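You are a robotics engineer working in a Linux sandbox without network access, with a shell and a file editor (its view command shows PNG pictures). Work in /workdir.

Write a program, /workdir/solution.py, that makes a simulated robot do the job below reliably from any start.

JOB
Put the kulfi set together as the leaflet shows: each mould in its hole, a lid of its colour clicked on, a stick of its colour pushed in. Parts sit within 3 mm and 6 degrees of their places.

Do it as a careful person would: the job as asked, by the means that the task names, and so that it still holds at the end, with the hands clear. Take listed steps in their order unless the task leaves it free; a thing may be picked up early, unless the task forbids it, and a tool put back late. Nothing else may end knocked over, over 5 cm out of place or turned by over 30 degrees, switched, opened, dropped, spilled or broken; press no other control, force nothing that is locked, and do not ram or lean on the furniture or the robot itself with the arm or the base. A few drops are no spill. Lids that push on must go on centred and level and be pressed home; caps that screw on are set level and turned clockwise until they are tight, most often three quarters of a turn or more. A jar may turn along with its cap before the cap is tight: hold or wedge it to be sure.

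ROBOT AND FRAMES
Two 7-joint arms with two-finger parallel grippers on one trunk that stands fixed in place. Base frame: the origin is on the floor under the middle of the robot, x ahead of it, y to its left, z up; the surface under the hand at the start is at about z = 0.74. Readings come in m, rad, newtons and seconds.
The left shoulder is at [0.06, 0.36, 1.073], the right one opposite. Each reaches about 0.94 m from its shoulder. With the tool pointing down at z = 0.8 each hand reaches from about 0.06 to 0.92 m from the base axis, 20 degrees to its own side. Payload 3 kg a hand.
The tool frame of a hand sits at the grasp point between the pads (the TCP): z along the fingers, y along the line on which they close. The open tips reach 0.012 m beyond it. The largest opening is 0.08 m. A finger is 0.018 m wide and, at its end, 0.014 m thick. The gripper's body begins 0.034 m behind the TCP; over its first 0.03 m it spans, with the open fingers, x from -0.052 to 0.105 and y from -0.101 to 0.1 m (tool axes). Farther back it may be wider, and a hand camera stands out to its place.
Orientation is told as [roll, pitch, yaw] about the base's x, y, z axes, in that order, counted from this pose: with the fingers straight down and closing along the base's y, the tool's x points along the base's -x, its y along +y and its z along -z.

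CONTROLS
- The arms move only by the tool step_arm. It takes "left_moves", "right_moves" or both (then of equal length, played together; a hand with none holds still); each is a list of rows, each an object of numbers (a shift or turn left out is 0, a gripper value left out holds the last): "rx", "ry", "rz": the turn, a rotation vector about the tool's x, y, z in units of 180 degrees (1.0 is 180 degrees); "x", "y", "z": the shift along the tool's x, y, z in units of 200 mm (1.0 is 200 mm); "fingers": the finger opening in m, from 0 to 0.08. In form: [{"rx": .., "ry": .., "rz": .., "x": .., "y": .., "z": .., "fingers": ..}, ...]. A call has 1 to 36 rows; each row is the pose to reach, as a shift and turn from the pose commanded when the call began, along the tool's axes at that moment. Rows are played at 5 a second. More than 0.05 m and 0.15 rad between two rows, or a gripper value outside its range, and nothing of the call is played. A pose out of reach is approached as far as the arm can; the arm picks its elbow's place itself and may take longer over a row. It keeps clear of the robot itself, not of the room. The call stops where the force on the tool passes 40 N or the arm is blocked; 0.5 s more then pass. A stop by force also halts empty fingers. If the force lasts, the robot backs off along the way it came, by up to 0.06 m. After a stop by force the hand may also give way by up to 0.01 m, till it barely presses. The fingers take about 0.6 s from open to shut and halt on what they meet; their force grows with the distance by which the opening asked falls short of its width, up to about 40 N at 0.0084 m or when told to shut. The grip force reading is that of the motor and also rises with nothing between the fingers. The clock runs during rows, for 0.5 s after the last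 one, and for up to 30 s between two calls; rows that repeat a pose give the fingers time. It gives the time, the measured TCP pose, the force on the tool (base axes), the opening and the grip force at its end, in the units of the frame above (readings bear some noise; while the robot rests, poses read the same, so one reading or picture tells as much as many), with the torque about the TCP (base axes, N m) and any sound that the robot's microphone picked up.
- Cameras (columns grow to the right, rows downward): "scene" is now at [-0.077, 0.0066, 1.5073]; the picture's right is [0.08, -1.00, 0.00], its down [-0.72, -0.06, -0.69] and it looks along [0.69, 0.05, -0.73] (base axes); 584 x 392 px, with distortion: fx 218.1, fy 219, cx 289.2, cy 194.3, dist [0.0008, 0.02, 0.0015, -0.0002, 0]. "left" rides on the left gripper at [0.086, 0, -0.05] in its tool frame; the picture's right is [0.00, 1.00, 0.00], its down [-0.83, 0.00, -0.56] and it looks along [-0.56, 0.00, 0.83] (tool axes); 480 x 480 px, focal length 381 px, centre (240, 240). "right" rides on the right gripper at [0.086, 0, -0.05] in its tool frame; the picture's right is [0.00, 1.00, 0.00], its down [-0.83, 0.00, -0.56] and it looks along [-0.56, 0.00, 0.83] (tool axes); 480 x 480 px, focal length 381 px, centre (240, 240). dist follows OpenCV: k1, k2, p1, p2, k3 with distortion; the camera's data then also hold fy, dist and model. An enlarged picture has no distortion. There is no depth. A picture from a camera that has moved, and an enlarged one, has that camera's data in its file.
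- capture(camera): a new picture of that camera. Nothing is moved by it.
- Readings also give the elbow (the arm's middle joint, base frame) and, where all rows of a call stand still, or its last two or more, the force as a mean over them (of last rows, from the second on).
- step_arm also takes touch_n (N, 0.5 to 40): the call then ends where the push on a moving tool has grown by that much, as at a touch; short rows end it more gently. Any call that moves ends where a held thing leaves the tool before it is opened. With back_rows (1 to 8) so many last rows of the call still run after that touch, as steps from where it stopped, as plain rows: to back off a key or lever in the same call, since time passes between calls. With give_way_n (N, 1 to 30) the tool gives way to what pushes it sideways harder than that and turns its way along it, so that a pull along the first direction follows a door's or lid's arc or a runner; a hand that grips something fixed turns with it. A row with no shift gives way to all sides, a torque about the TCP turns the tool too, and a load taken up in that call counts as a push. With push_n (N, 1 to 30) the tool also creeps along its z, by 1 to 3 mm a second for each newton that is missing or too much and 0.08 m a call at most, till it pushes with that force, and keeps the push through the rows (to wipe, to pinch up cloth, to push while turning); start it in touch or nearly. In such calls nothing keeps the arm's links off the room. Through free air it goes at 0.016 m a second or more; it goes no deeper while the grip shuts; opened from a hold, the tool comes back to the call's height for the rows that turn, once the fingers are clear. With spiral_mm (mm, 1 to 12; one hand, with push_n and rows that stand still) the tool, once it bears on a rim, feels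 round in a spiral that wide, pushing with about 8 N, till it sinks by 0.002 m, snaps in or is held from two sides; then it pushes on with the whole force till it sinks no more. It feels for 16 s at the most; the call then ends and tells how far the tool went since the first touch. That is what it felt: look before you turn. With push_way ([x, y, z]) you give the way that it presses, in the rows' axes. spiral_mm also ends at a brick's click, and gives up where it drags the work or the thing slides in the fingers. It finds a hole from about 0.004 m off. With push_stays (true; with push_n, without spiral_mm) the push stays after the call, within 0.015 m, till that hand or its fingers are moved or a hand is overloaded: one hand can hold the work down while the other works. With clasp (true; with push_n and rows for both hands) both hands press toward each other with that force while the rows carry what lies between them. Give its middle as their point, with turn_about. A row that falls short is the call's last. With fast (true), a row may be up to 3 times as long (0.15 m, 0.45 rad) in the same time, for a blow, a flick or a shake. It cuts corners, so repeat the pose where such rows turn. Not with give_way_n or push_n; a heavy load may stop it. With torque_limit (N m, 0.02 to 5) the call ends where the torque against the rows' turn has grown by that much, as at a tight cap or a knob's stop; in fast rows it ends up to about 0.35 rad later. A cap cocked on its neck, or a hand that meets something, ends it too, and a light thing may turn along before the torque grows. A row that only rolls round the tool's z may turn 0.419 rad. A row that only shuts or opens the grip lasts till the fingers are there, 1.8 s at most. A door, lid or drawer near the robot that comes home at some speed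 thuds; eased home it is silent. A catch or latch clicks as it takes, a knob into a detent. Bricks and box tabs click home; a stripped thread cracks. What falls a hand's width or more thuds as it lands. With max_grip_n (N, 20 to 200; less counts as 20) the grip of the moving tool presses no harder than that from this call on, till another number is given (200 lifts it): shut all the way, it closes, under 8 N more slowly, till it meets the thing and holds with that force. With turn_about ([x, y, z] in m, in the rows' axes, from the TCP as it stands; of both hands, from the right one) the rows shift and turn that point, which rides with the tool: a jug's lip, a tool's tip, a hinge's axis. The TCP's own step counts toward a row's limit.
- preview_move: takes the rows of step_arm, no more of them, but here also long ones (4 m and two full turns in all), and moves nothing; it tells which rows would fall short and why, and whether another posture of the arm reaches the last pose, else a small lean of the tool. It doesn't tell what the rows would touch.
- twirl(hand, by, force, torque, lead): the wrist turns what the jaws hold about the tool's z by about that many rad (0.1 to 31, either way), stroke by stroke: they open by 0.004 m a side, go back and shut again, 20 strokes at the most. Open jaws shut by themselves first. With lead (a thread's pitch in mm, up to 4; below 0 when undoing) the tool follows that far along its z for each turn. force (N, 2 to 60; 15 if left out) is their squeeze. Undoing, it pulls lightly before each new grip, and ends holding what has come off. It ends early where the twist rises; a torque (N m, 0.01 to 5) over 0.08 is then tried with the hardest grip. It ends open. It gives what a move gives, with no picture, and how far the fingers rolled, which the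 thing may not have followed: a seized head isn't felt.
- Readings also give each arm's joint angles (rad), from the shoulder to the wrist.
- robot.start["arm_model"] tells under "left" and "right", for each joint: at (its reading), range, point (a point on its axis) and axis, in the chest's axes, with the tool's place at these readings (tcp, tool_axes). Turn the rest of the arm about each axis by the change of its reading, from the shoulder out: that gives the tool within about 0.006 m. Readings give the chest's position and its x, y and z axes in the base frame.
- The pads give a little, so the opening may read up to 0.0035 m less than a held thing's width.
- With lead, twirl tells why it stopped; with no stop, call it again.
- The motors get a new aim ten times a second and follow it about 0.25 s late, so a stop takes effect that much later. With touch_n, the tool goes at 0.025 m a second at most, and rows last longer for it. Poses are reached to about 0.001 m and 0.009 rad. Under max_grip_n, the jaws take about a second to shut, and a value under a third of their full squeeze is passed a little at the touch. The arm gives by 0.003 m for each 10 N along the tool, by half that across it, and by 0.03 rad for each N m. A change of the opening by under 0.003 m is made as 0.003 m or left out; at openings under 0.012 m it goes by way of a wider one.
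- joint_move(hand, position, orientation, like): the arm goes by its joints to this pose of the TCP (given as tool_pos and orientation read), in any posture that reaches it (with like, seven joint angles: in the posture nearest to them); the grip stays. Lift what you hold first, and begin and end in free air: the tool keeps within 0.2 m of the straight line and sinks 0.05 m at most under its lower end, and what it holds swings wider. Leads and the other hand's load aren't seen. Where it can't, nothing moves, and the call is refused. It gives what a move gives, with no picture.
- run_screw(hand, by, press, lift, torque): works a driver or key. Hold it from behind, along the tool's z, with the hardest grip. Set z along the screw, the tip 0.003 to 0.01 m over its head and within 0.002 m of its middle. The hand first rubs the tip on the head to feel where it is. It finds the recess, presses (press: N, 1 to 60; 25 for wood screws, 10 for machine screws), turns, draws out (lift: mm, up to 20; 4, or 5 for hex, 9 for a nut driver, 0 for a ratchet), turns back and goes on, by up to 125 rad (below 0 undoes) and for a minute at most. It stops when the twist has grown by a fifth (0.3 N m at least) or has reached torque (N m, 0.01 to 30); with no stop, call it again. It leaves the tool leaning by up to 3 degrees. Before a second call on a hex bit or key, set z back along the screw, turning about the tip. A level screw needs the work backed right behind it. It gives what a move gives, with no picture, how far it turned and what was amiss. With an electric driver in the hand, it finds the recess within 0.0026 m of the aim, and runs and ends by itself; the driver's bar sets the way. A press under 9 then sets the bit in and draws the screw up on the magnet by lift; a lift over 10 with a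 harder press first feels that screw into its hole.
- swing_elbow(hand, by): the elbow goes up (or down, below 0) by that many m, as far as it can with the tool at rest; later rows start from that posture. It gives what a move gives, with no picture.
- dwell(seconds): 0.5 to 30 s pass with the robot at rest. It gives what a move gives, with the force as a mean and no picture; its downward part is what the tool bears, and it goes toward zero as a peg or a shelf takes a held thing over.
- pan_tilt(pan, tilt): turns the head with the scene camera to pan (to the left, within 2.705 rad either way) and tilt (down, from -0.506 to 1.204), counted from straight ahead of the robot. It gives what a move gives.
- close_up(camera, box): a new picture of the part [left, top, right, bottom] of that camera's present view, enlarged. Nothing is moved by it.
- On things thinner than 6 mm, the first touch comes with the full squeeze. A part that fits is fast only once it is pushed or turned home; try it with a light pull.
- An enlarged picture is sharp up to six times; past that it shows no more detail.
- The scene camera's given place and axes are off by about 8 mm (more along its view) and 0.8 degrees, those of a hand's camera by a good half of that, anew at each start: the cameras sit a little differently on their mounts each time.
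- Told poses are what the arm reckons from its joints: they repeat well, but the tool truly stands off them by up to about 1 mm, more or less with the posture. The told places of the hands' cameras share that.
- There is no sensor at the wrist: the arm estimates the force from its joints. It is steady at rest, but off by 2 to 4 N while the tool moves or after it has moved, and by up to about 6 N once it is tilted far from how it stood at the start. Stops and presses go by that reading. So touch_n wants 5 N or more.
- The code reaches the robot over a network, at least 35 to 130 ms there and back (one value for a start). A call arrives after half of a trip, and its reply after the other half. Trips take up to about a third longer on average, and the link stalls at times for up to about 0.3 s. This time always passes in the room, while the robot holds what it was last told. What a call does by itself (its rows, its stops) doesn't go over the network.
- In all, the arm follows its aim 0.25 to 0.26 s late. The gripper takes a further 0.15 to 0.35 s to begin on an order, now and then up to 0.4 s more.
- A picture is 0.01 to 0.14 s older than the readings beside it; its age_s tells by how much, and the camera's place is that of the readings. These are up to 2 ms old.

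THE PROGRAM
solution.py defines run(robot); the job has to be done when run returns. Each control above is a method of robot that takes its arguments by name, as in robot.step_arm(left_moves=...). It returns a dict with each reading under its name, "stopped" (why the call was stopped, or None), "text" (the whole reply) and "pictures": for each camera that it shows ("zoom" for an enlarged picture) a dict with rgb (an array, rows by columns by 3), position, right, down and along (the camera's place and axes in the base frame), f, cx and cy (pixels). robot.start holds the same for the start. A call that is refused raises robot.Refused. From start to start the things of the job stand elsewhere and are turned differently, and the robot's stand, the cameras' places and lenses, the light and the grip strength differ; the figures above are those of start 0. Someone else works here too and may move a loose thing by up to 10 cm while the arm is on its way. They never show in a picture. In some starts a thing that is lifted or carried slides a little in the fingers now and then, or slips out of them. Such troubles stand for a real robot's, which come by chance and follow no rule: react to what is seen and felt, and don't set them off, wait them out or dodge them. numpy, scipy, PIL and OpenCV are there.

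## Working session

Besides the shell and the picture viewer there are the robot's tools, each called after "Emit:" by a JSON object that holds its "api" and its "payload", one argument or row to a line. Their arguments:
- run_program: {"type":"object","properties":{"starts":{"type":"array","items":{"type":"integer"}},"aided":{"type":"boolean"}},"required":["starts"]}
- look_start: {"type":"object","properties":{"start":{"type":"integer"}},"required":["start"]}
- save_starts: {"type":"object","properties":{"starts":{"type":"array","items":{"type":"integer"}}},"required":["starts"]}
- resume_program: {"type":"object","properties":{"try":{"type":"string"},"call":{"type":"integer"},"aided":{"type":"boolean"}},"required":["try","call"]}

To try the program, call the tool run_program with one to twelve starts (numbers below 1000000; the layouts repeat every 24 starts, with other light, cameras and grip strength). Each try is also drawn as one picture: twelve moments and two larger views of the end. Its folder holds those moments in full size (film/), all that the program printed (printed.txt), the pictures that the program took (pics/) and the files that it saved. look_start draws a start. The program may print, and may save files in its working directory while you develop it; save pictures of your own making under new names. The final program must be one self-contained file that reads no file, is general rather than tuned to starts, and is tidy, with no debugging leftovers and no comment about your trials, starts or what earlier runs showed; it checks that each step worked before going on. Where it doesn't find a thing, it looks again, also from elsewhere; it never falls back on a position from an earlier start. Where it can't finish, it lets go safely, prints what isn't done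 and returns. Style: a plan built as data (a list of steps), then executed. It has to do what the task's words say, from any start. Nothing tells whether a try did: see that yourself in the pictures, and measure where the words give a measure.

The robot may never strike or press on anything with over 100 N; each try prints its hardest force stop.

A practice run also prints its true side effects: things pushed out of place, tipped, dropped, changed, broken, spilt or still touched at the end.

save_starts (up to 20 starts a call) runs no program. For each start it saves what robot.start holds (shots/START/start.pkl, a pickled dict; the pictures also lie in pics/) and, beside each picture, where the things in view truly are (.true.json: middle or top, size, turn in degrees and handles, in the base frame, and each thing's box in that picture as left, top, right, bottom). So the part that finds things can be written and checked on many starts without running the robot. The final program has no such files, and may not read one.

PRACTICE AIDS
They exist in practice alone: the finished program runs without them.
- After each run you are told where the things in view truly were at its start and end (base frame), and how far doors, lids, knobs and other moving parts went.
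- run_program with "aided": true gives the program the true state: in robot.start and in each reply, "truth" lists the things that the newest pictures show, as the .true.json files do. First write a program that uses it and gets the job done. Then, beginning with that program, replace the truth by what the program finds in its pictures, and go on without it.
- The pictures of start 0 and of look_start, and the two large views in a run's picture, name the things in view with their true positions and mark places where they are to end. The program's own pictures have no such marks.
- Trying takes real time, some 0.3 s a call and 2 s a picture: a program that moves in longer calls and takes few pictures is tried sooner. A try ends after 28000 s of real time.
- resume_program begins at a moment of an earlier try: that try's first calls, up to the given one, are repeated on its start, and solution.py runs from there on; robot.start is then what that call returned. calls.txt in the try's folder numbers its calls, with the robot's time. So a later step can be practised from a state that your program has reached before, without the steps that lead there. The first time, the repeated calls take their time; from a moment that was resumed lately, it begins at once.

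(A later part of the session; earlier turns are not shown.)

View /workdir/dev/v.png

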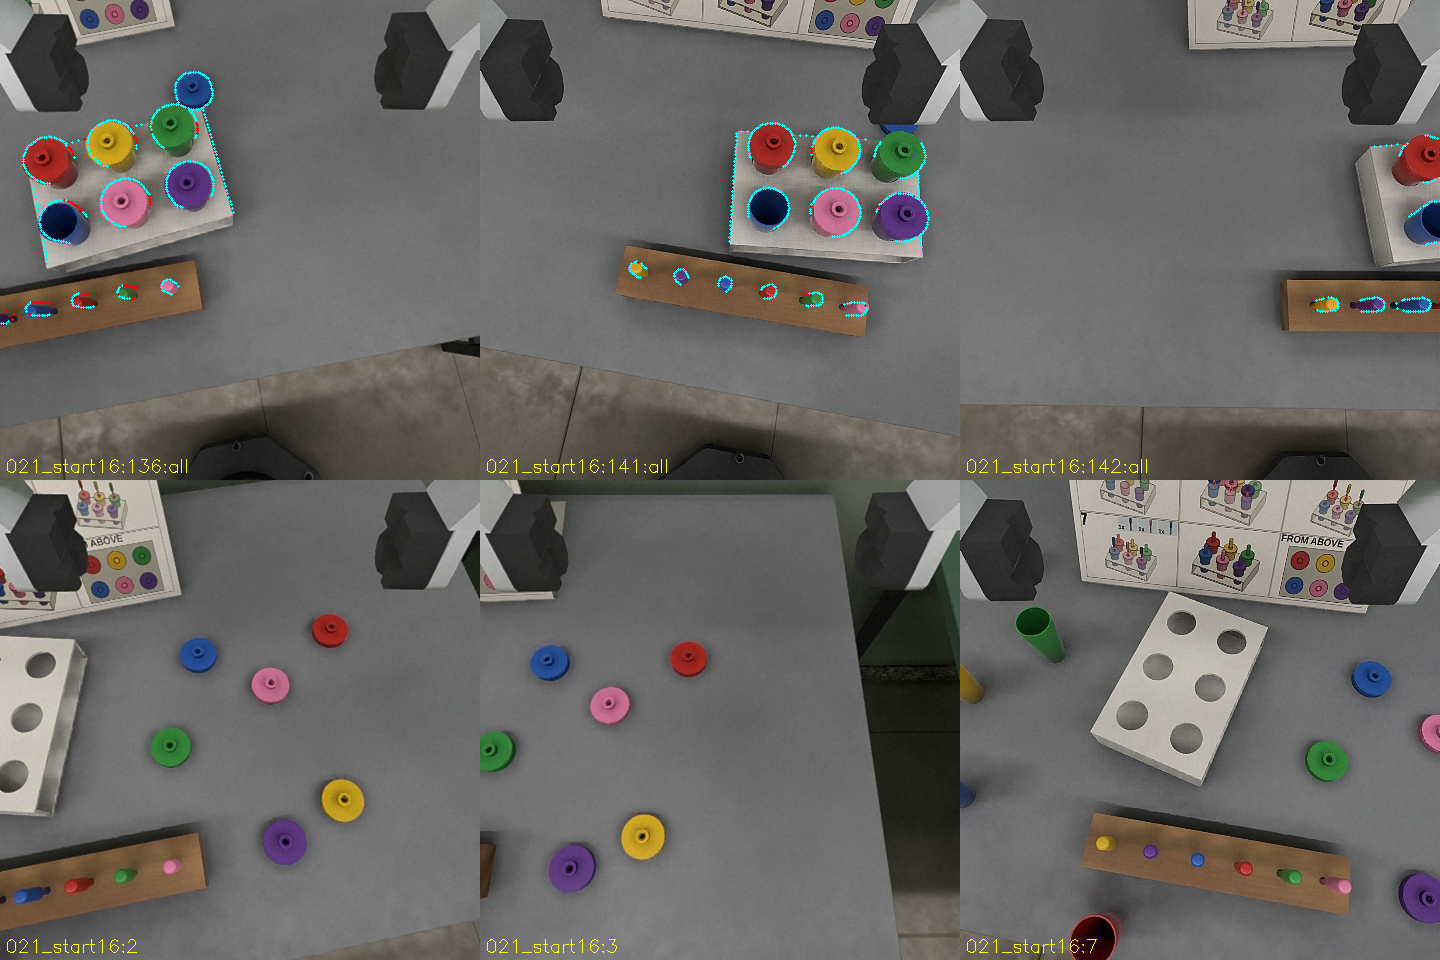

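```bash
cd /workdir; wc -l src/*.py; cat src/a_head.py src/b_vision.py
```

```text
  226 src/a_head.py
  546 src/b_vision.py
  209 src/c_arms.py
  168 src/d_planner.py
  501 src/e_job.py
   53 src/f_run.py
 1703 total
"""Puts the kulfi set together as its leaflet shows.

The hand cameras survey the table, are calibrated on what they see, and read the
leaflet.  The stand is drawn to where both hands reach it well.  Then every mould,
lid and stick is looked at, picked, measured in the fingers, lined up with its seat,
pressed home and checked.  The steps are the list that make_plan() builds.
"""
import itertools
from dataclasses import dataclass, field, replace

import cv2
import numpy as np
from scipy.spatial.transform import Rotation

# ---------------------------------------------------------------- the things (m)

TABLE = 0.74
UP = np.array([0.0, 0.0, 1.0])

# Hue (degrees) and least saturation, with the table taken as grey.
PAINTS = {"red": (3, 0.50), "yellow": (47, 0.58), "green": (123, 0.36), "blue": (219, 0.42),
          "purple": (272, 0.34), "pink": (337, 0.25), "wood": (27, 0.36)}
COLOURS = [name for name in PAINTS if name != "wood"]
LABEL = {name: i + 1 for i, name in enumerate(PAINTS)}
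GREY, UNSEEN = 0, 255

# Each part is a stack of convex pieces, each piece a list of circles (radius, height).
SHAPES = {
    "mould": [[(0.0137, 0.0), (0.0211, 0.073), (0.0211, 0.080)]],
    "lid": [[(0.0248, 0.0), (0.0248, 0.011)], [(0.008, 0.011), (0.008, 0.018)]],
    "stick": [[(0.0016, 0.0), (0.00287, 0.004), (0.00287, 0.058)],
              [(0.00637, 0.058), (0.00637, 0.089), (0.0055, 0.0912), (0.0034, 0.092)]],
}
HEIGHT = {"mould": 0.080, "lid": 0.018, "stick": 0.092, "stand": 0.050, "rack": 0.040}
RADIUS = {"mould": 0.021, "lid": 0.025, "stick": 0.0065}
LOOSE_FOOT = {"mould": 0.0, "lid": 0.0, "stick": 0.005}        # over the table; sticks in the rack
SEATED_FOOT = {"mould": 0.008, "lid": 0.080, "stick": 0.040}   # over the table, when home
ENTRY = {"mould": 0.042, "lid": 0.008, "stick": 0.058}         # from meeting its seat to home
MOUTH_RADIUS = 0.0196

RACK_HALF = np.array([0.140, 0.028])
STAND_HALF = np.array([0.108, 0.070])
BOXES = {"rack": RACK_HALF, "stand": STAND_HALF}
HOLE_RADIUS = 0.0187
HOLES = np.array([[i * 0.070, j * 0.035] for j in (1, -1) for i in (-1, 0, 1)])

# The leaflet leans back on a prop.  Its extent counts from the middle of its last panel.
LEAFLET_PITCH, LEAFLET_PANEL_Z, LEAFLET_LEAN = 0.0344, 0.043, np.radians(30)
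LEAFLET_ACROSS, LEAFLET_UP = (-0.355, 0.085), (-0.05, 0.28)

WORK_AREA = (0.30, 1.06, -0.66, 0.80)   # x from, x to, y from, y to


def turn(vector):
    return Rotation.from_rotvec(vector).as_matrix()


def unit(vector):
    return vector / np.linalg.norm(vector, axis=-1, keepdims=True)


def heading(angle):
    return np.array([np.cos(angle), np.sin(angle), 0.0])


def wrap(angle):
    return (angle + np.pi) % (2 * np.pi) - np.pi


def bearing(vector):
    return np.arctan2(vector[..., 1], vector[..., 0])


def length(vector):
    return np.linalg.norm(vector, axis=-1)


def angle_between(a, b):
    return float(np.arctan2(length(np.cross(a, b)), a @ b))


def swing(a, b):
    """The least turn that takes the direction a to b."""
    return turn(unit(np.cross(a, b) + [1e-12, 0, 0]) * angle_between(a, b))


class Trouble(Exception):
    """A step did not go as it should; it may be tried again."""


class Moved(Trouble):
    """Something is not where it was; the table has to be looked over."""


@dataclass
class Thing:
    """A part or the stand: the middle of its foot, and its axes (z is its own up)."""
    kind: str
    colour: str
    foot: np.ndarray
    axes: np.ndarray = field(default_factory=lambda: np.eye(3))
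    support: float = 0.0   # share of its outline that the pictures bear out
    sunk: float = 0.0      # how much of it is hidden in a hole

    @property
    def key(self):
        return self.kind, self.colour

    @property
    def name(self):
        return f"{self.colour} {self.kind}"

    @property
    def axis(self):
        return self.axes[:, 2]

    @property
    def lean(self):
        return angle_between(self.axis, UP)

    @property
    def yaw(self):
        return float(bearing(self.axes[:, 0]))

    @property
    def middle(self):
        return self.at(HEIGHT[self.kind] / 2)

    def posed(self, middle, axis):
        return replace(self, foot=middle - axis * HEIGHT[self.kind] / 2, axes=swing(UP, axis))

    def at(self, height):
        return self.foot + self.axis * height

    def to_base(self, points):
        return self.foot + points @ self.axes.T


@dataclass
class Pose:
    """A place and axes of a hand's tool."""
    at: np.ndarray
    axes: np.ndarray

    def shifted(self, by):
        return Pose(self.at + by, self.axes)

    def at_height(self, z):
        return self.shifted(UP * (z - self.at[2]))

    def to_base(self, thing):
        return replace(thing, foot=self.at + self.axes @ thing.foot, axes=self.axes @ thing.axes)

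    def to_tool(self, thing):
        return replace(thing, foot=(thing.foot - self.at) @ self.axes, axes=self.axes.T @ thing.axes)

    def turn_to(self, other):
        return Rotation.from_matrix(self.axes.T @ other.axes).as_rotvec()


def circle(radius, z, count=60):
    angles = np.linspace(0, 2 * np.pi, count, endpoint=False)
    return np.c_[radius * np.cos(angles), radius * np.sin(angles), np.full(count, z)]


def lattice(*spans):
    """Points that fill a box."""
    axes = [np.linspace(a, b, int(np.ceil((b - a) / 0.011)) + 1) for a, b in spans]
    return np.stack(np.meshgrid(*axes, indexing="ij"), -1).reshape(-1, 3)


def pieces(thing):
    """The thing's convex pieces as clouds of points in the base frame."""
    if thing.kind == "leaflet":
        return [thing.to_base(lattice(LEAFLET_ACROSS, LEAFLET_UP, (0, 0)))]
    if thing.kind in BOXES:
        corners = itertools.product((-1, 1), (-1, 1), (0, 1))
        return [thing.to_base(np.array(list(corners)) * [*BOXES[thing.kind], HEIGHT[thing.kind]])]
    return [thing.to_base(np.vstack([circle(*c) for c in piece])) for piece in SHAPES[thing.kind]]


def heights(thing):
    """Those of its lowest and its highest point."""
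    z = np.vstack(pieces(thing))[:, 2]
    return z.min(), z.max()


def set_on_table(thing):
    return replace(thing, foot=thing.foot + UP * (TABLE - heights(thing)[0]))


def blocks_of(thing):
    """The room that a thing takes, as rounded blocks: x, y, yaw, half length, half width, radius, top."""
    if thing.kind == "leaflet":
        back = np.cross(UP, thing.axes[:, 0])
        rungs = np.linspace(*LEAFLET_UP, 17)
        return [[*(thing.to_base(np.array([np.mean(LEAFLET_ACROSS), low, 0])) + 0.05 * back)[:2], thing.yaw,
                 np.ptp(LEAFLET_ACROSS) / 2, 0.05, 0, thing.foot[2] + high * thing.axes[2, 1]]
                for low, high in zip(rungs, rungs[1:])]
    top = heights(thing)[1]
    if thing.kind in BOXES:
        return [[*thing.foot[:2], thing.yaw, *BOXES[thing.kind], 0, top]]
    half = HEIGHT[thing.kind] / 2 * np.sin(thing.lean)
    return [[*thing.middle[:2], bearing(thing.axis), half, 0, RADIUS[thing.kind], top]]


def floor_over(things):
    """A height at which a hand passes over all but the leaflet."""
    tops = [heights(thing)[1] for thing in things if thing.kind != "leaflet"]
    return max(tops, default=TABLE + 0.1) + 0.02


def clearance(points, things, enough=0.03):
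    """How far each point is from the things, which are taken as solid down to the table."""
    flat = points.reshape(-1, 3)
    least = np.full(len(flat), enough)
    for x, y, yaw, half_x, half_y, radius, top in (block for thing in things for block in blocks_of(thing)):
        span = half_x + half_y + radius + enough
        near = np.flatnonzero((flat[:, 2] < top + enough) & (np.abs(flat[:, 0] - x) < span)
                              & (np.abs(flat[:, 1] - y) < span))
        local = np.abs((flat[near, :2] - [x, y]) @ turn(UP * yaw)[:2, :2]) - [half_x, half_y]
        aside = (length(local.clip(0)) - radius).clip(0)
        least[near] = np.minimum(least[near], np.hypot(aside, (flat[near, 2] - top).clip(0)))
    return least.reshape(points.shape[:-1])


# ---------------------------------------------------------------- pictures

CAMERA_AT = np.array([0.0865, 0.0, -0.05])   # in the tool's axes
CAMERA_AXES = np.array([[0, -0.8269, -0.5623], [1, 0, 0], [0, -0.5623, 0.8269]])
GRID = 0.002
SURE = 0.5   # the support that shows a thing to be there


class View:
    """A hand camera's picture; `mount` is that camera's error (shift, turn) in its own axes.

    `scene` lists the things that may hide one another; `load` is what the hand holds.
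    """

    def __init__(self, picture, mount, gap, scene=(), load=None):
        self.mount, self.scene = mount, scene
        self.f = picture["f"]
        self.centre = np.array([picture["cx"], picture["cy"]]) - 0.5
        self.told_at = np.array(picture["position"], float)
        told = np.array([picture[k] for k in ("right", "down", "along")], float).T
        self.told_axes = Rotation.from_matrix(told).as_matrix()
        tool = Rotation.from_matrix(told @ CAMERA_AXES.T).as_matrix()
        self.tool = Pose(self.told_at - tool @ CAMERA_AT, tool)
        self.gap, self.held = gap, load and self.tool.to_base(load)
        self.rgb = self._balanced(picture["rgb"])
        self.labels, self.tints = self._labelled(1.0), self._labelled(0.55)
        self._blind = None, None

    @property
    def at(self):
        return self.told_at + self.told_axes @ self.mount[:3]

    @property
    def axes(self):
        return self.told_axes @ turn(self.mount[3:])

    @property
    def blind(self):
        """Mask of what the fingers hide."""
        mount, mask = self._blind
        if mask is None or np.abs(mount - self.mount).max() > 0.0005:
            self._blind = mount, mask = self.mount.copy(), self._fingers()
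        return mask

    @property
    def masked(self):
        """Mask of what the fingers and their load hide."""
        return self.blind | self.covered(*pieces(self.held)) if self.held else self.blind

    def local(self, points):
        return (points - self.at) @ self.axes

    def project(self, points):
        local = self.local(points)
        return self.centre + self.f * local[..., :2] / np.maximum(local[..., 2:], 1e-3)

    def on_plane(self, pixels, z):
        rays = np.c_[(np.atleast_2d(pixels) - self.centre) / self.f, np.ones(np.size(pixels) // 2)]
        rays = rays @ self.axes.T
        return self.at + rays * (z - self.at[2]) / rays[:, 2:]

    def from_above(self, image, z, fill):
        """The image laid onto the level plane at z, over the work area (rows x, columns y)."""
        corner = np.array([WORK_AREA[0], WORK_AREA[2], z]) - self.at
        lens = np.array([[self.f, 0, self.centre[0]], [0, self.f, self.centre[1]], [0, 0, 1]])
        warp = lens @ self.axes.T @ np.array([[0, GRID, 0], [GRID, 0, 0], corner]).T
        size = (round((WORK_AREA[3] - WORK_AREA[2]) / GRID), round((WORK_AREA[1] - WORK_AREA[0]) / GRID))
        flat = cv2.warpPerspective(image, warp, size, borderValue=fill,
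                                   flags=cv2.INTER_NEAREST | cv2.WARP_INVERSE_MAP)
        depth = warp[2, 0] * np.arange(size[0]) + warp[2, 1] * np.arange(size[1])[:, None] + warp[2, 2]
        flat[depth < 0.02] = fill
        return flat

    def covered(self, *clouds):
        """Mask of the convex hulls of some clouds of points, as far as they are before the camera."""
        mask = np.zeros(self.labels.shape, np.uint8)
        for cloud in clouds:
            cloud = cloud[self.local(cloud)[:, 2] > 0.01]
            if len(cloud):
                cv2.fillConvexPoly(mask, cv2.convexHull(np.int32(np.round(self.project(cloud)))), 1)
        return mask > 0

    def shows(self, points, key):
        """Which of the points of a thing are in the picture, neither hidden nor in front of their own colour."""
        others = [thing for thing in self.scene if thing.key != key]
        blind = self.blind if self.held and self.held.key == key else self.masked
        blind = blind | self.covered(*[piece for thing in others if thing.colour == key[1] for piece in pieces(thing)])
        clear = sample(np.uint8(blind), self.project(points)[:, None], 1)[:, 0] == 0
        clear &= self.local(points)[:, 2] > 0.03
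        if clear.any() and others:
            rays = self.at - points[clear]
            steps = np.arange(0.003, 0.2, 0.006)[:, None, None]
            along = points[clear] + unit(rays) * np.minimum(steps, length(rays)[:, None])
            clear[clear] = clearance(along, others, 1e-4).min(0) > 0
        return clear

    @staticmethod
    def _balanced(rgb):
        rgb = rgb.astype(np.float32)
        some = rgb[::4, ::4].reshape(-1, 3) + 1
        some = some[some.min(1) > 35]
        grey = np.ones(3, np.float32) * 100
        for limit in (0.33, 0.12):
            scaled = some / grey
            dull = 1 - scaled.min(1) / scaled.max(1) < limit
            if dull.sum() > 100:
                level = some[dull].mean(1, keepdims=True)
                grey = np.median(some[dull] / level, axis=0) * np.median(level)
        return (rgb / grey).astype(np.float32)

    def _labelled(self, strictness):
        hue, saturation, value = cv2.split(cv2.cvtColor(cv2.GaussianBlur(self.rgb, (0, 0), 0.7),
                                                        cv2.COLOR_RGB2HSV))
        hues, least = np.array(list(PAINTS.values()), np.float32).T
        off = np.abs((hue[..., None] - hues + 180) % 360 - 180)
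        nearest = off.argmin(-1)
        painted = (off.min(-1) < 21) & (saturation > strictness * least[nearest]) & (saturation * value > 0.07 * strictness)
        return np.where(painted, nearest + 1, GREY).astype(np.uint8)

    def _fingers(self):
        clouds = []
        for side in (1, -1):
            for ends in (((0.012, 0.0, 0.015), (-0.007, 0.0, 0.015)),
                         ((-0.007, 0.008, 0.015), (-0.034, 0.016, 0.027))):
                cloud = [[x, side * (self.gap / 2 + y), z] for z, inner, outer in ends
                         for y in (inner, outer) for x in (-0.010, 0.010)]
                clouds.append(self.tool.at + np.array(cloud) @ self.tool.axes.T)
        calibrated = np.any(self.mount)
        margin = 9 if calibrated else 61
        return cv2.dilate(self.covered(*clouds).astype(np.uint8), np.ones((margin, margin))) > 0


def sample(image, pixels, fill=0, smooth=False):
    pixels = np.clip(pixels, -9, 9999).astype(np.float32)
    return cv2.remap(image, pixels[..., 0], pixels[..., 1],
                     cv2.INTER_LINEAR if smooth else cv2.INTER_NEAREST, borderValue=fill)


# ---------------------------------------------------------------- fitting outlines

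def part_outline(part, view):
    """Points on the part's silhouette, and its outward normals there in the picture."""
    clouds = pieces(part)
    flats = [view.project(cloud) for cloud in clouds]
    orders = [cv2.convexHull(np.float32(flat), returnPoints=False)[:, 0] for flat in flats]
< truncated lines 380-488 >
...oma, axis=-1) + 0.5 * np.abs(fall.mean(-1))
        # A mould's glossy wall turns grey toward its outline, so its colour may lie farther in.
        depths = (3, 6, pad // 2, pad) if thing.kind == "mould" else (3, 6)
        right = np.any([shifted(tinted, -by) for by in depths], axis=0) & ~shifted(own, 4) & ~shifted(own, 7)
    right &= ~shifted(hidden, -4) & ~shifted(hidden, 4) & (strength > 0.035)
    right[:, 1:-1] &= (strength[:, 1:-1] >= strength[:, :-2]) & (strength[:, 1:-1] >= strength[:, 2:])
    right[:, [0, -1]] = False
    steps = steps[pad:-pad]
    score = right * np.sqrt(np.abs(strength)) * np.exp(-0.7 * (steps / span) ** 2)
    rows, best = np.arange(len(points)), np.clip(score.argmax(1), 1, len(steps) - 2)
    before, peak, after = (strength[rows, best + k] for k in (-1, 0, 1))
    between = np.clip(0.25 * (after - before) / np.maximum(2 * peak - before - after, 1e-6), -0.5, 0.5)
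    return points, normals, steps[best] + between, score.max(1) > 0


def fit(things, views, slack, reaches=(0.006, 0.003, 0.0015, 0.001), frame=np.eye(3), pivot=None, mounts=False):
    """Moves copies of the things so that their outlines match the pictures.

    `slack` is how far each may be off: three shifts and three turns along `frame`, or a
    function of the thing that gives these.  They turn about their middles, or about the
    point at the height `pivot` of their axes.  With `mounts`, the cameras' mounts are fitted too.
    """
    things = [replace(thing) for thing in things]
    pivots = [HEIGHT[thing.kind] / 2 if pivot is None else pivot for thing in things]
    cameras = list({id(view.mount): view.mount for view in views}.values()) if mounts else []
    slacks = [slack(thing) if callable(slack) else slack for thing in things]
    slacks += [[0.006] * 3 + [0.012] * 3] * len(cameras)
    stiffness = 1 / np.maximum(np.ravel(slacks), 1e-7) ** 2
    moved = np.r_[np.zeros(6 * len(things)), np.ravel(cameras)]
    for reach in reaches:
        blocks = []
        for (k, thing), view in itertools.product(enumerate(things), views):
            points, normals, offsets, found = find_edges(thing, view, reach)
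            if found.sum() < 6:
                continue
            points, normals, local = points[found], normals[found], view.local(points[found])
            slope = np.c_[normals, -np.sum(normals * local[:, :2], axis=1) / local[:, 2]]
            slope *= view.f / local[:, 2:]
            in_base = slope @ view.axes.T
            arms = points - thing.at(pivots[k])
            rows = np.c_[in_base @ frame, np.cross(arms, in_base) @ frame]
            columns = np.arange(6) + 6 * k
            for c, camera in enumerate(cameras):
                if camera is view.mount:
                    rows = np.c_[rows, -slope, -np.cross(local, slope)]
                    columns = np.r_[columns, np.arange(6) + 6 * (len(things) + c)]
            spread = max(0.6, 0.35 * reach * view.f / local[:, 2].mean())
            blocks.append((rows, columns, offsets[found], spread))
        step = np.zeros(len(moved))
        for softness in (3, 1.5, 1, 1):
            matrix, pull = np.diag(stiffness), -stiffness * moved
            for rows, columns, offsets, spread in blocks:
                misses = (offsets - rows @ step[columns]) / (spread * softness)
                weights = min(1, 40 / len(rows)) / spread ** 2 / (1 + misses ** 2) ** 2
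                matrix[np.ix_(columns, columns)] += rows.T @ (rows * weights[:, None])
                pull[columns] += rows.T @ (offsets * weights)
            step = np.linalg.solve(matrix, pull)
        moved += step
        for thing, height, change in zip(things, pivots, step.reshape(-1, 6)):
            centre = thing.at(height) + frame @ change[:3]
            thing.axes = turn(frame @ change[3:]) @ thing.axes
            thing.foot = centre - thing.axis * height
        for camera, change in zip(cameras, step.reshape(-1, 6)[len(things):]):
            camera += change
    for thing in things:
        thing.support = support(thing, views)
    return things


def support(thing, views, within=0.0012):
    """The share of the thing's outline that lies on edges of its colour."""
    hits, shown = 0, 0
    for view in views:
        points, _, offsets, found = find_edges(thing, view, within)
        if len(points):
            limit = np.maximum(2.4, within * view.f / view.local(points)[:, 2])
            hits += np.sum(found & (np.abs(offsets) < limit))
            shown += len(points)
    return hits / (shown + 10)


def resting(thing):
    """The slack of a thing at rest: standing on the table or in the rack, or else fallen."""
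    if thing.kind == "stand":
        return [0.02, 0.02, 0, 0, 0, 0.2]
    if thing.lean > 0.1:
        return [0.02, 0.02, 0.0005, 0.02, 0.02, 0.3]
    return [0.02, 0.02, 0, 0.03, 0.03, 0] if thing.kind == "stick" else [0.02, 0.02, 0, 0, 0, 0]


def close_by(thing):
    """The same in a close picture, where its size tells how far off it is better than the arm does."""
    return np.maximum(resting(thing), [0, 0, 0.002, 0, 0, 0])


# ---------------------------------------------------------------- finding things

# Discs (radius, height) well inside each part.
CORES = {"mould": [(0.012, 0.030), (0.015, 0.055), (0.018, 0.078)],
         "lid": [(0.021, 0.002), (0.022, 0.010)],
         "stick": [(0.004, 0.063), (0.004, 0.075), (0.004, 0.087)]}


def grid_point(row, column, z):
    return np.array([WORK_AREA[0] + row * GRID, WORK_AREA[2] + column * GRID, z])


def disc(radius):
    reach = round(radius / GRID)
    kernel = np.hypot(*np.mgrid[-reach:reach + 1, -reach:reach + 1]) <= reach + 0.3
    return np.float32(kernel / kernel.sum())


def peaks(score, count, least):
    score = score.copy()
    for _ in range(count):
        row, column = np.unravel_index(score.argmax(), score.shape)
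        if score[row, column] < least:
            return
        yield row, column
        cv2.circle(score, (int(column), int(row)), round(0.03 / GRID), 0, -1)


def best_places(views, images, z, masks, step):
    """Where a flat pattern at height z lies: (score, yaw, place), best first.

    `masks` gives the pattern's bright region and its darker ones, from its own coordinates.
    """
    total, count = 0, 0
    for view, image in zip(views, images):
        flat = view.from_above(np.where(view.masked, -1, image).astype(np.float32), z, -1)[::2, ::2]
        total, count = total + flat.clip(0), count + (flat >= 0)
    mosaic = np.float32(total / (count + 0.05))
    cells = np.moveaxis(np.mgrid[-42:43, -42:43], 0, -1) * 2 * GRID
    options = []
    for yaw in np.radians(np.arange(0, 180, step)):
        bright, *darker = [cv2.filter2D(mosaic, -1, np.float32(mask / mask.sum()))
                           for mask in masks(cells @ turn(UP * yaw)[:2, :2])]
        score = np.prod([(bright - level).clip(0) for level in darker], axis=0)
        row, column = np.unravel_index(score.argmax(), score.shape)
        options.append((score.max(), yaw, grid_point(2 * row, 2 * column, TABLE)))
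    return sorted(options, key=lambda option: -option[0])


def find_stand(views):
    """The white plate with six holes."""
    def masks(local):
        edge = (np.abs(local) - STAND_HALF).max(-1)
        hole = np.linalg.norm(local[:, :, None] - HOLES, axis=-1).min(-1) - HOLE_RADIUS
        return (edge < -0.003) & (hole > 0.003), hole < -0.003, (edge > 0.004) & (edge < 0.018)

    whites = [np.minimum(view.rgb.min(-1), 1.8) for view in views]
    stands = [Thing("stand", "white", foot, turn(UP * yaw))
              for _, yaw, foot in best_places(views, whites, TABLE + HEIGHT["stand"], masks, 6)[:3]]
    return max(fit(stands, views, resting, (0.010, 0.006, 0.003, 0.0015)), key=lambda s: s.support)


def find_rack(views):
    """The wooden block that the sticks come in."""
    def masks(local):
        edge = (np.abs(local) - RACK_HALF).max(-1)
        return edge < 0, (edge > 0.002) & (edge < 0.016)

    woods = [view.labels == LABEL["wood"] for view in views]
    score, yaw, foot = best_places(views, woods, TABLE + HEIGHT["rack"], masks, 2)[0]
    return Thing("rack", "wood", foot, turn(UP * yaw), score)


def read_leaflet(view):
    """The leaflet's "from above" panel: its colours, row by row from the top left, and its pose."""
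    discs = []
    for colour in COLOURS:
        mask = cv2.morphologyEx(np.uint8(view.labels == LABEL[colour]), cv2.MORPH_CLOSE, np.ones((3, 3)))
        for contour in cv2.findContours(mask, cv2.RETR_EXTERNAL, cv2.CHAIN_APPROX_NONE)[0]:
            area = cv2.contourArea(contour)
            if area > 60 and len(contour) > 5:
                centre, (short, long), _ = cv2.fitEllipse(contour)
                if abs(area - np.pi / 4 * short * long) < 0.05 * area and long < 2 * short:
                    discs.append((colour, np.array(centre), area))
    lattice = np.array([[i, j, 0.0] for j in (0.5, -0.5) for i in (-1, 0, 1)]) * LEAFLET_PITCH
    for _, middle, area in discs:
        six = [d for d in discs if np.linalg.norm(d[1] - middle) < 2.7 * area ** 0.5 and 0.6 < d[2] / area < 1.6]
        if sorted(d[0] for d in six) != sorted(COLOURS):
            continue
        spots = view.on_plane(np.array([d[1] for d in six]), TABLE + LEAFLET_PANEL_Z)
        spots -= spots.mean(0)
        right = np.linalg.svd(spots)[2][0]
        right *= -np.sign(right[1])
        far_first = np.argsort(-spots @ np.cross(UP, right))
        order = [k for row in far_first.reshape(2, 3) for k in sorted(row, key=lambda k: spots[k] @ right)]
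        pixels = np.array([six[k][1] for k in order])
        heights = TABLE + LEAFLET_PANEL_Z + lattice[:, 1] * np.cos(LEAFLET_LEAN)
        spots = np.array([view.on_plane(pixel, z)[0] for pixel, z in zip(pixels, heights)])
        right = unit(lattice[:, 0] @ spots)
        up = UP * np.cos(LEAFLET_LEAN) + np.cross(UP, right) * np.sin(LEAFLET_LEAN)
        panel = Thing("leaflet", "white", spots.mean(0), np.array([right, up, np.cross(right, up)]).T)
        if np.abs(panel.to_base(lattice) - spots).max() < 0.15 * LEAFLET_PITCH:
            return [six[k][0] for k in order], panel
    return None


def paint_maps(views, known):
    """The pictures' labels, unseen where the hand or a known thing is in the way."""
    maps = []
    for view in views:
        labels = np.where(view.masked, UNSEEN, view.labels).astype(np.uint8)
        for thing in known:
            cover = cv2.dilate(np.uint8(view.covered(*pieces(thing))), np.ones((7, 7))) > 0
            own = thing.kind == "leaflet" or labels == LABEL.get(thing.colour, GREY)
            labels[cover & own] = UNSEEN
        maps.append(labels)
    return maps


def votes(views, maps, colour, discs):
    """How far the pictures agree, at each place of the table, on discs (radius, z) of this colour."""
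    counts = np.zeros(2, object)
    for radius, z in discs:
        flats = np.array([view.from_above(labels, z, UNSEEN) for view, labels in zip(views, maps)])
        for k, label in enumerate((LABEL[colour], GREY)):
            counts[k] += cv2.filter2D(np.float32((flats == label).sum(0)), -1, disc(radius)) / len(discs)
    return counts[0] / (counts[0] + 2 * counts[1] + 1)


def find_upright(key, views, maps):
    """The likeliest place of a part that stands on the table or in the rack."""
    kind, colour = key
    z = TABLE + LOOSE_FOOT[kind]
    score = votes(views, maps, colour, [(radius, z + height) for radius, height in CORES[kind]])
    guesses = [Thing(kind, colour, grid_point(row, column, z), sunk=HEIGHT["rack"] * (kind == "stick"))
               for row, column in peaks(score, 3, 0.2)]
    return max(fit(guesses, views, resting), key=lambda part: part.support) if guesses else None


def find_paint(colour, views, maps):
    """Points where the pictures agree on something of this colour, the likeliest first."""
    levels = TABLE + np.arange(0.006, 0.12, 0.008)
    scores = np.array([votes(views, maps, colour, [(0.004, z)]) for z in levels])
    blurred = np.array([cv2.GaussianBlur(score, (0, 0), 3) for score in scores])
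    return [grid_point(row, column, levels[blurred[:, row, column].argmax()])
            for row, column in peaks(blurred.max(0), 3, 0.12)]


def find_fallen(key, point, views, maps):
    """The pose, however it is turned, in which a part near the point best covers its paint."""
    part = Thing(*key, point)
    sights = []
    for view, labels in zip(views, maps):
        near = view.covered(point + np.array(list(itertools.product((-0.06, 0.06), repeat=3))))
        paint = (labels == LABEL[part.colour]) & near
        if paint.sum() > 40:
            sights.append((view, np.where(paint, 1.0, np.where(labels == GREY, -1.0, 0.0))[::2, ::2], paint.sum() / 4))
    if len(sights) < 2:
        return None
    clouds = [np.vstack([circle(*c, 16) for c in piece]) - UP * HEIGHT[part.kind] / 2 for piece in SHAPES[part.kind]]

    def mismatch(middle, axes):
        total = 0
        for view, worth, area in sights:
            mask = np.zeros(worth.shape, np.uint8)
            for cloud in clouds:
                flat = np.clip(view.project(middle + cloud @ axes.T), -999, 999)
                cv2.fillConvexPoly(mask, cv2.convexHull(np.int32(8 * flat)), 1, shift=4)
            total -= worth[mask > 0].sum() / area
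        return total / len(sights)

    def climbed(middle, axes, steps):
        best = mismatch(middle, axes)
        for step in steps:
            for change in np.vstack([np.eye(5), -np.eye(5)] * 2) * step:
                other = middle + change[:3], axes @ turn(np.r_[30 * change[3:], 0])
                if mismatch(*other) < best:
                    (middle, axes), best = other, mismatch(*other)
        return best, middle, axes

    directions = [heading(yaw) * np.sin(lean) + UP * np.cos(lean) for lean in np.linspace(0, np.pi, 5)
                  for yaw in np.linspace(0, 2 * np.pi, round(1 + 9 * np.sin(lean)), endpoint=False)]
    rough = sorted((climbed(point, swing(UP, axis), (0.010, 0.005)) for axis in directions), key=lambda r: r[0])
    fine = [climbed(middle, axes, (0.005, 0.003, 0.002, 0.001)) for _, middle, axes in rough[:5]]
    guesses = [part.posed(middle, axes[:, 2]) for _, middle, axes in fine]
    guesses = fit(guesses, views, [0.004, 0.004, 0.004, 0.15, 0.15, 0.15], (0.004, 0.003, 0.0015, 0.001))
    return max(guesses, key=lambda guess: guess.support - mismatch(guess.middle, guess.axes))


def stray_paint(view, point):
    """Whether a picture shows, close to the point, a part's colour where no such part is known."""
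    labels = paint_maps([view], view.scene)[0]
    near = view.covered(np.r_[point[:2], TABLE] + np.vstack([circle(0.09, 0.0), circle(0.06, 0.03)]))
    stray = near & np.isin(labels, [LABEL[colour] for colour in COLOURS])
    width = max(5, round(0.008 * view.f / view.local(point)[2]))
    return cv2.erode(np.uint8(stray), np.ones((width, width)), borderValue=0).any()
```

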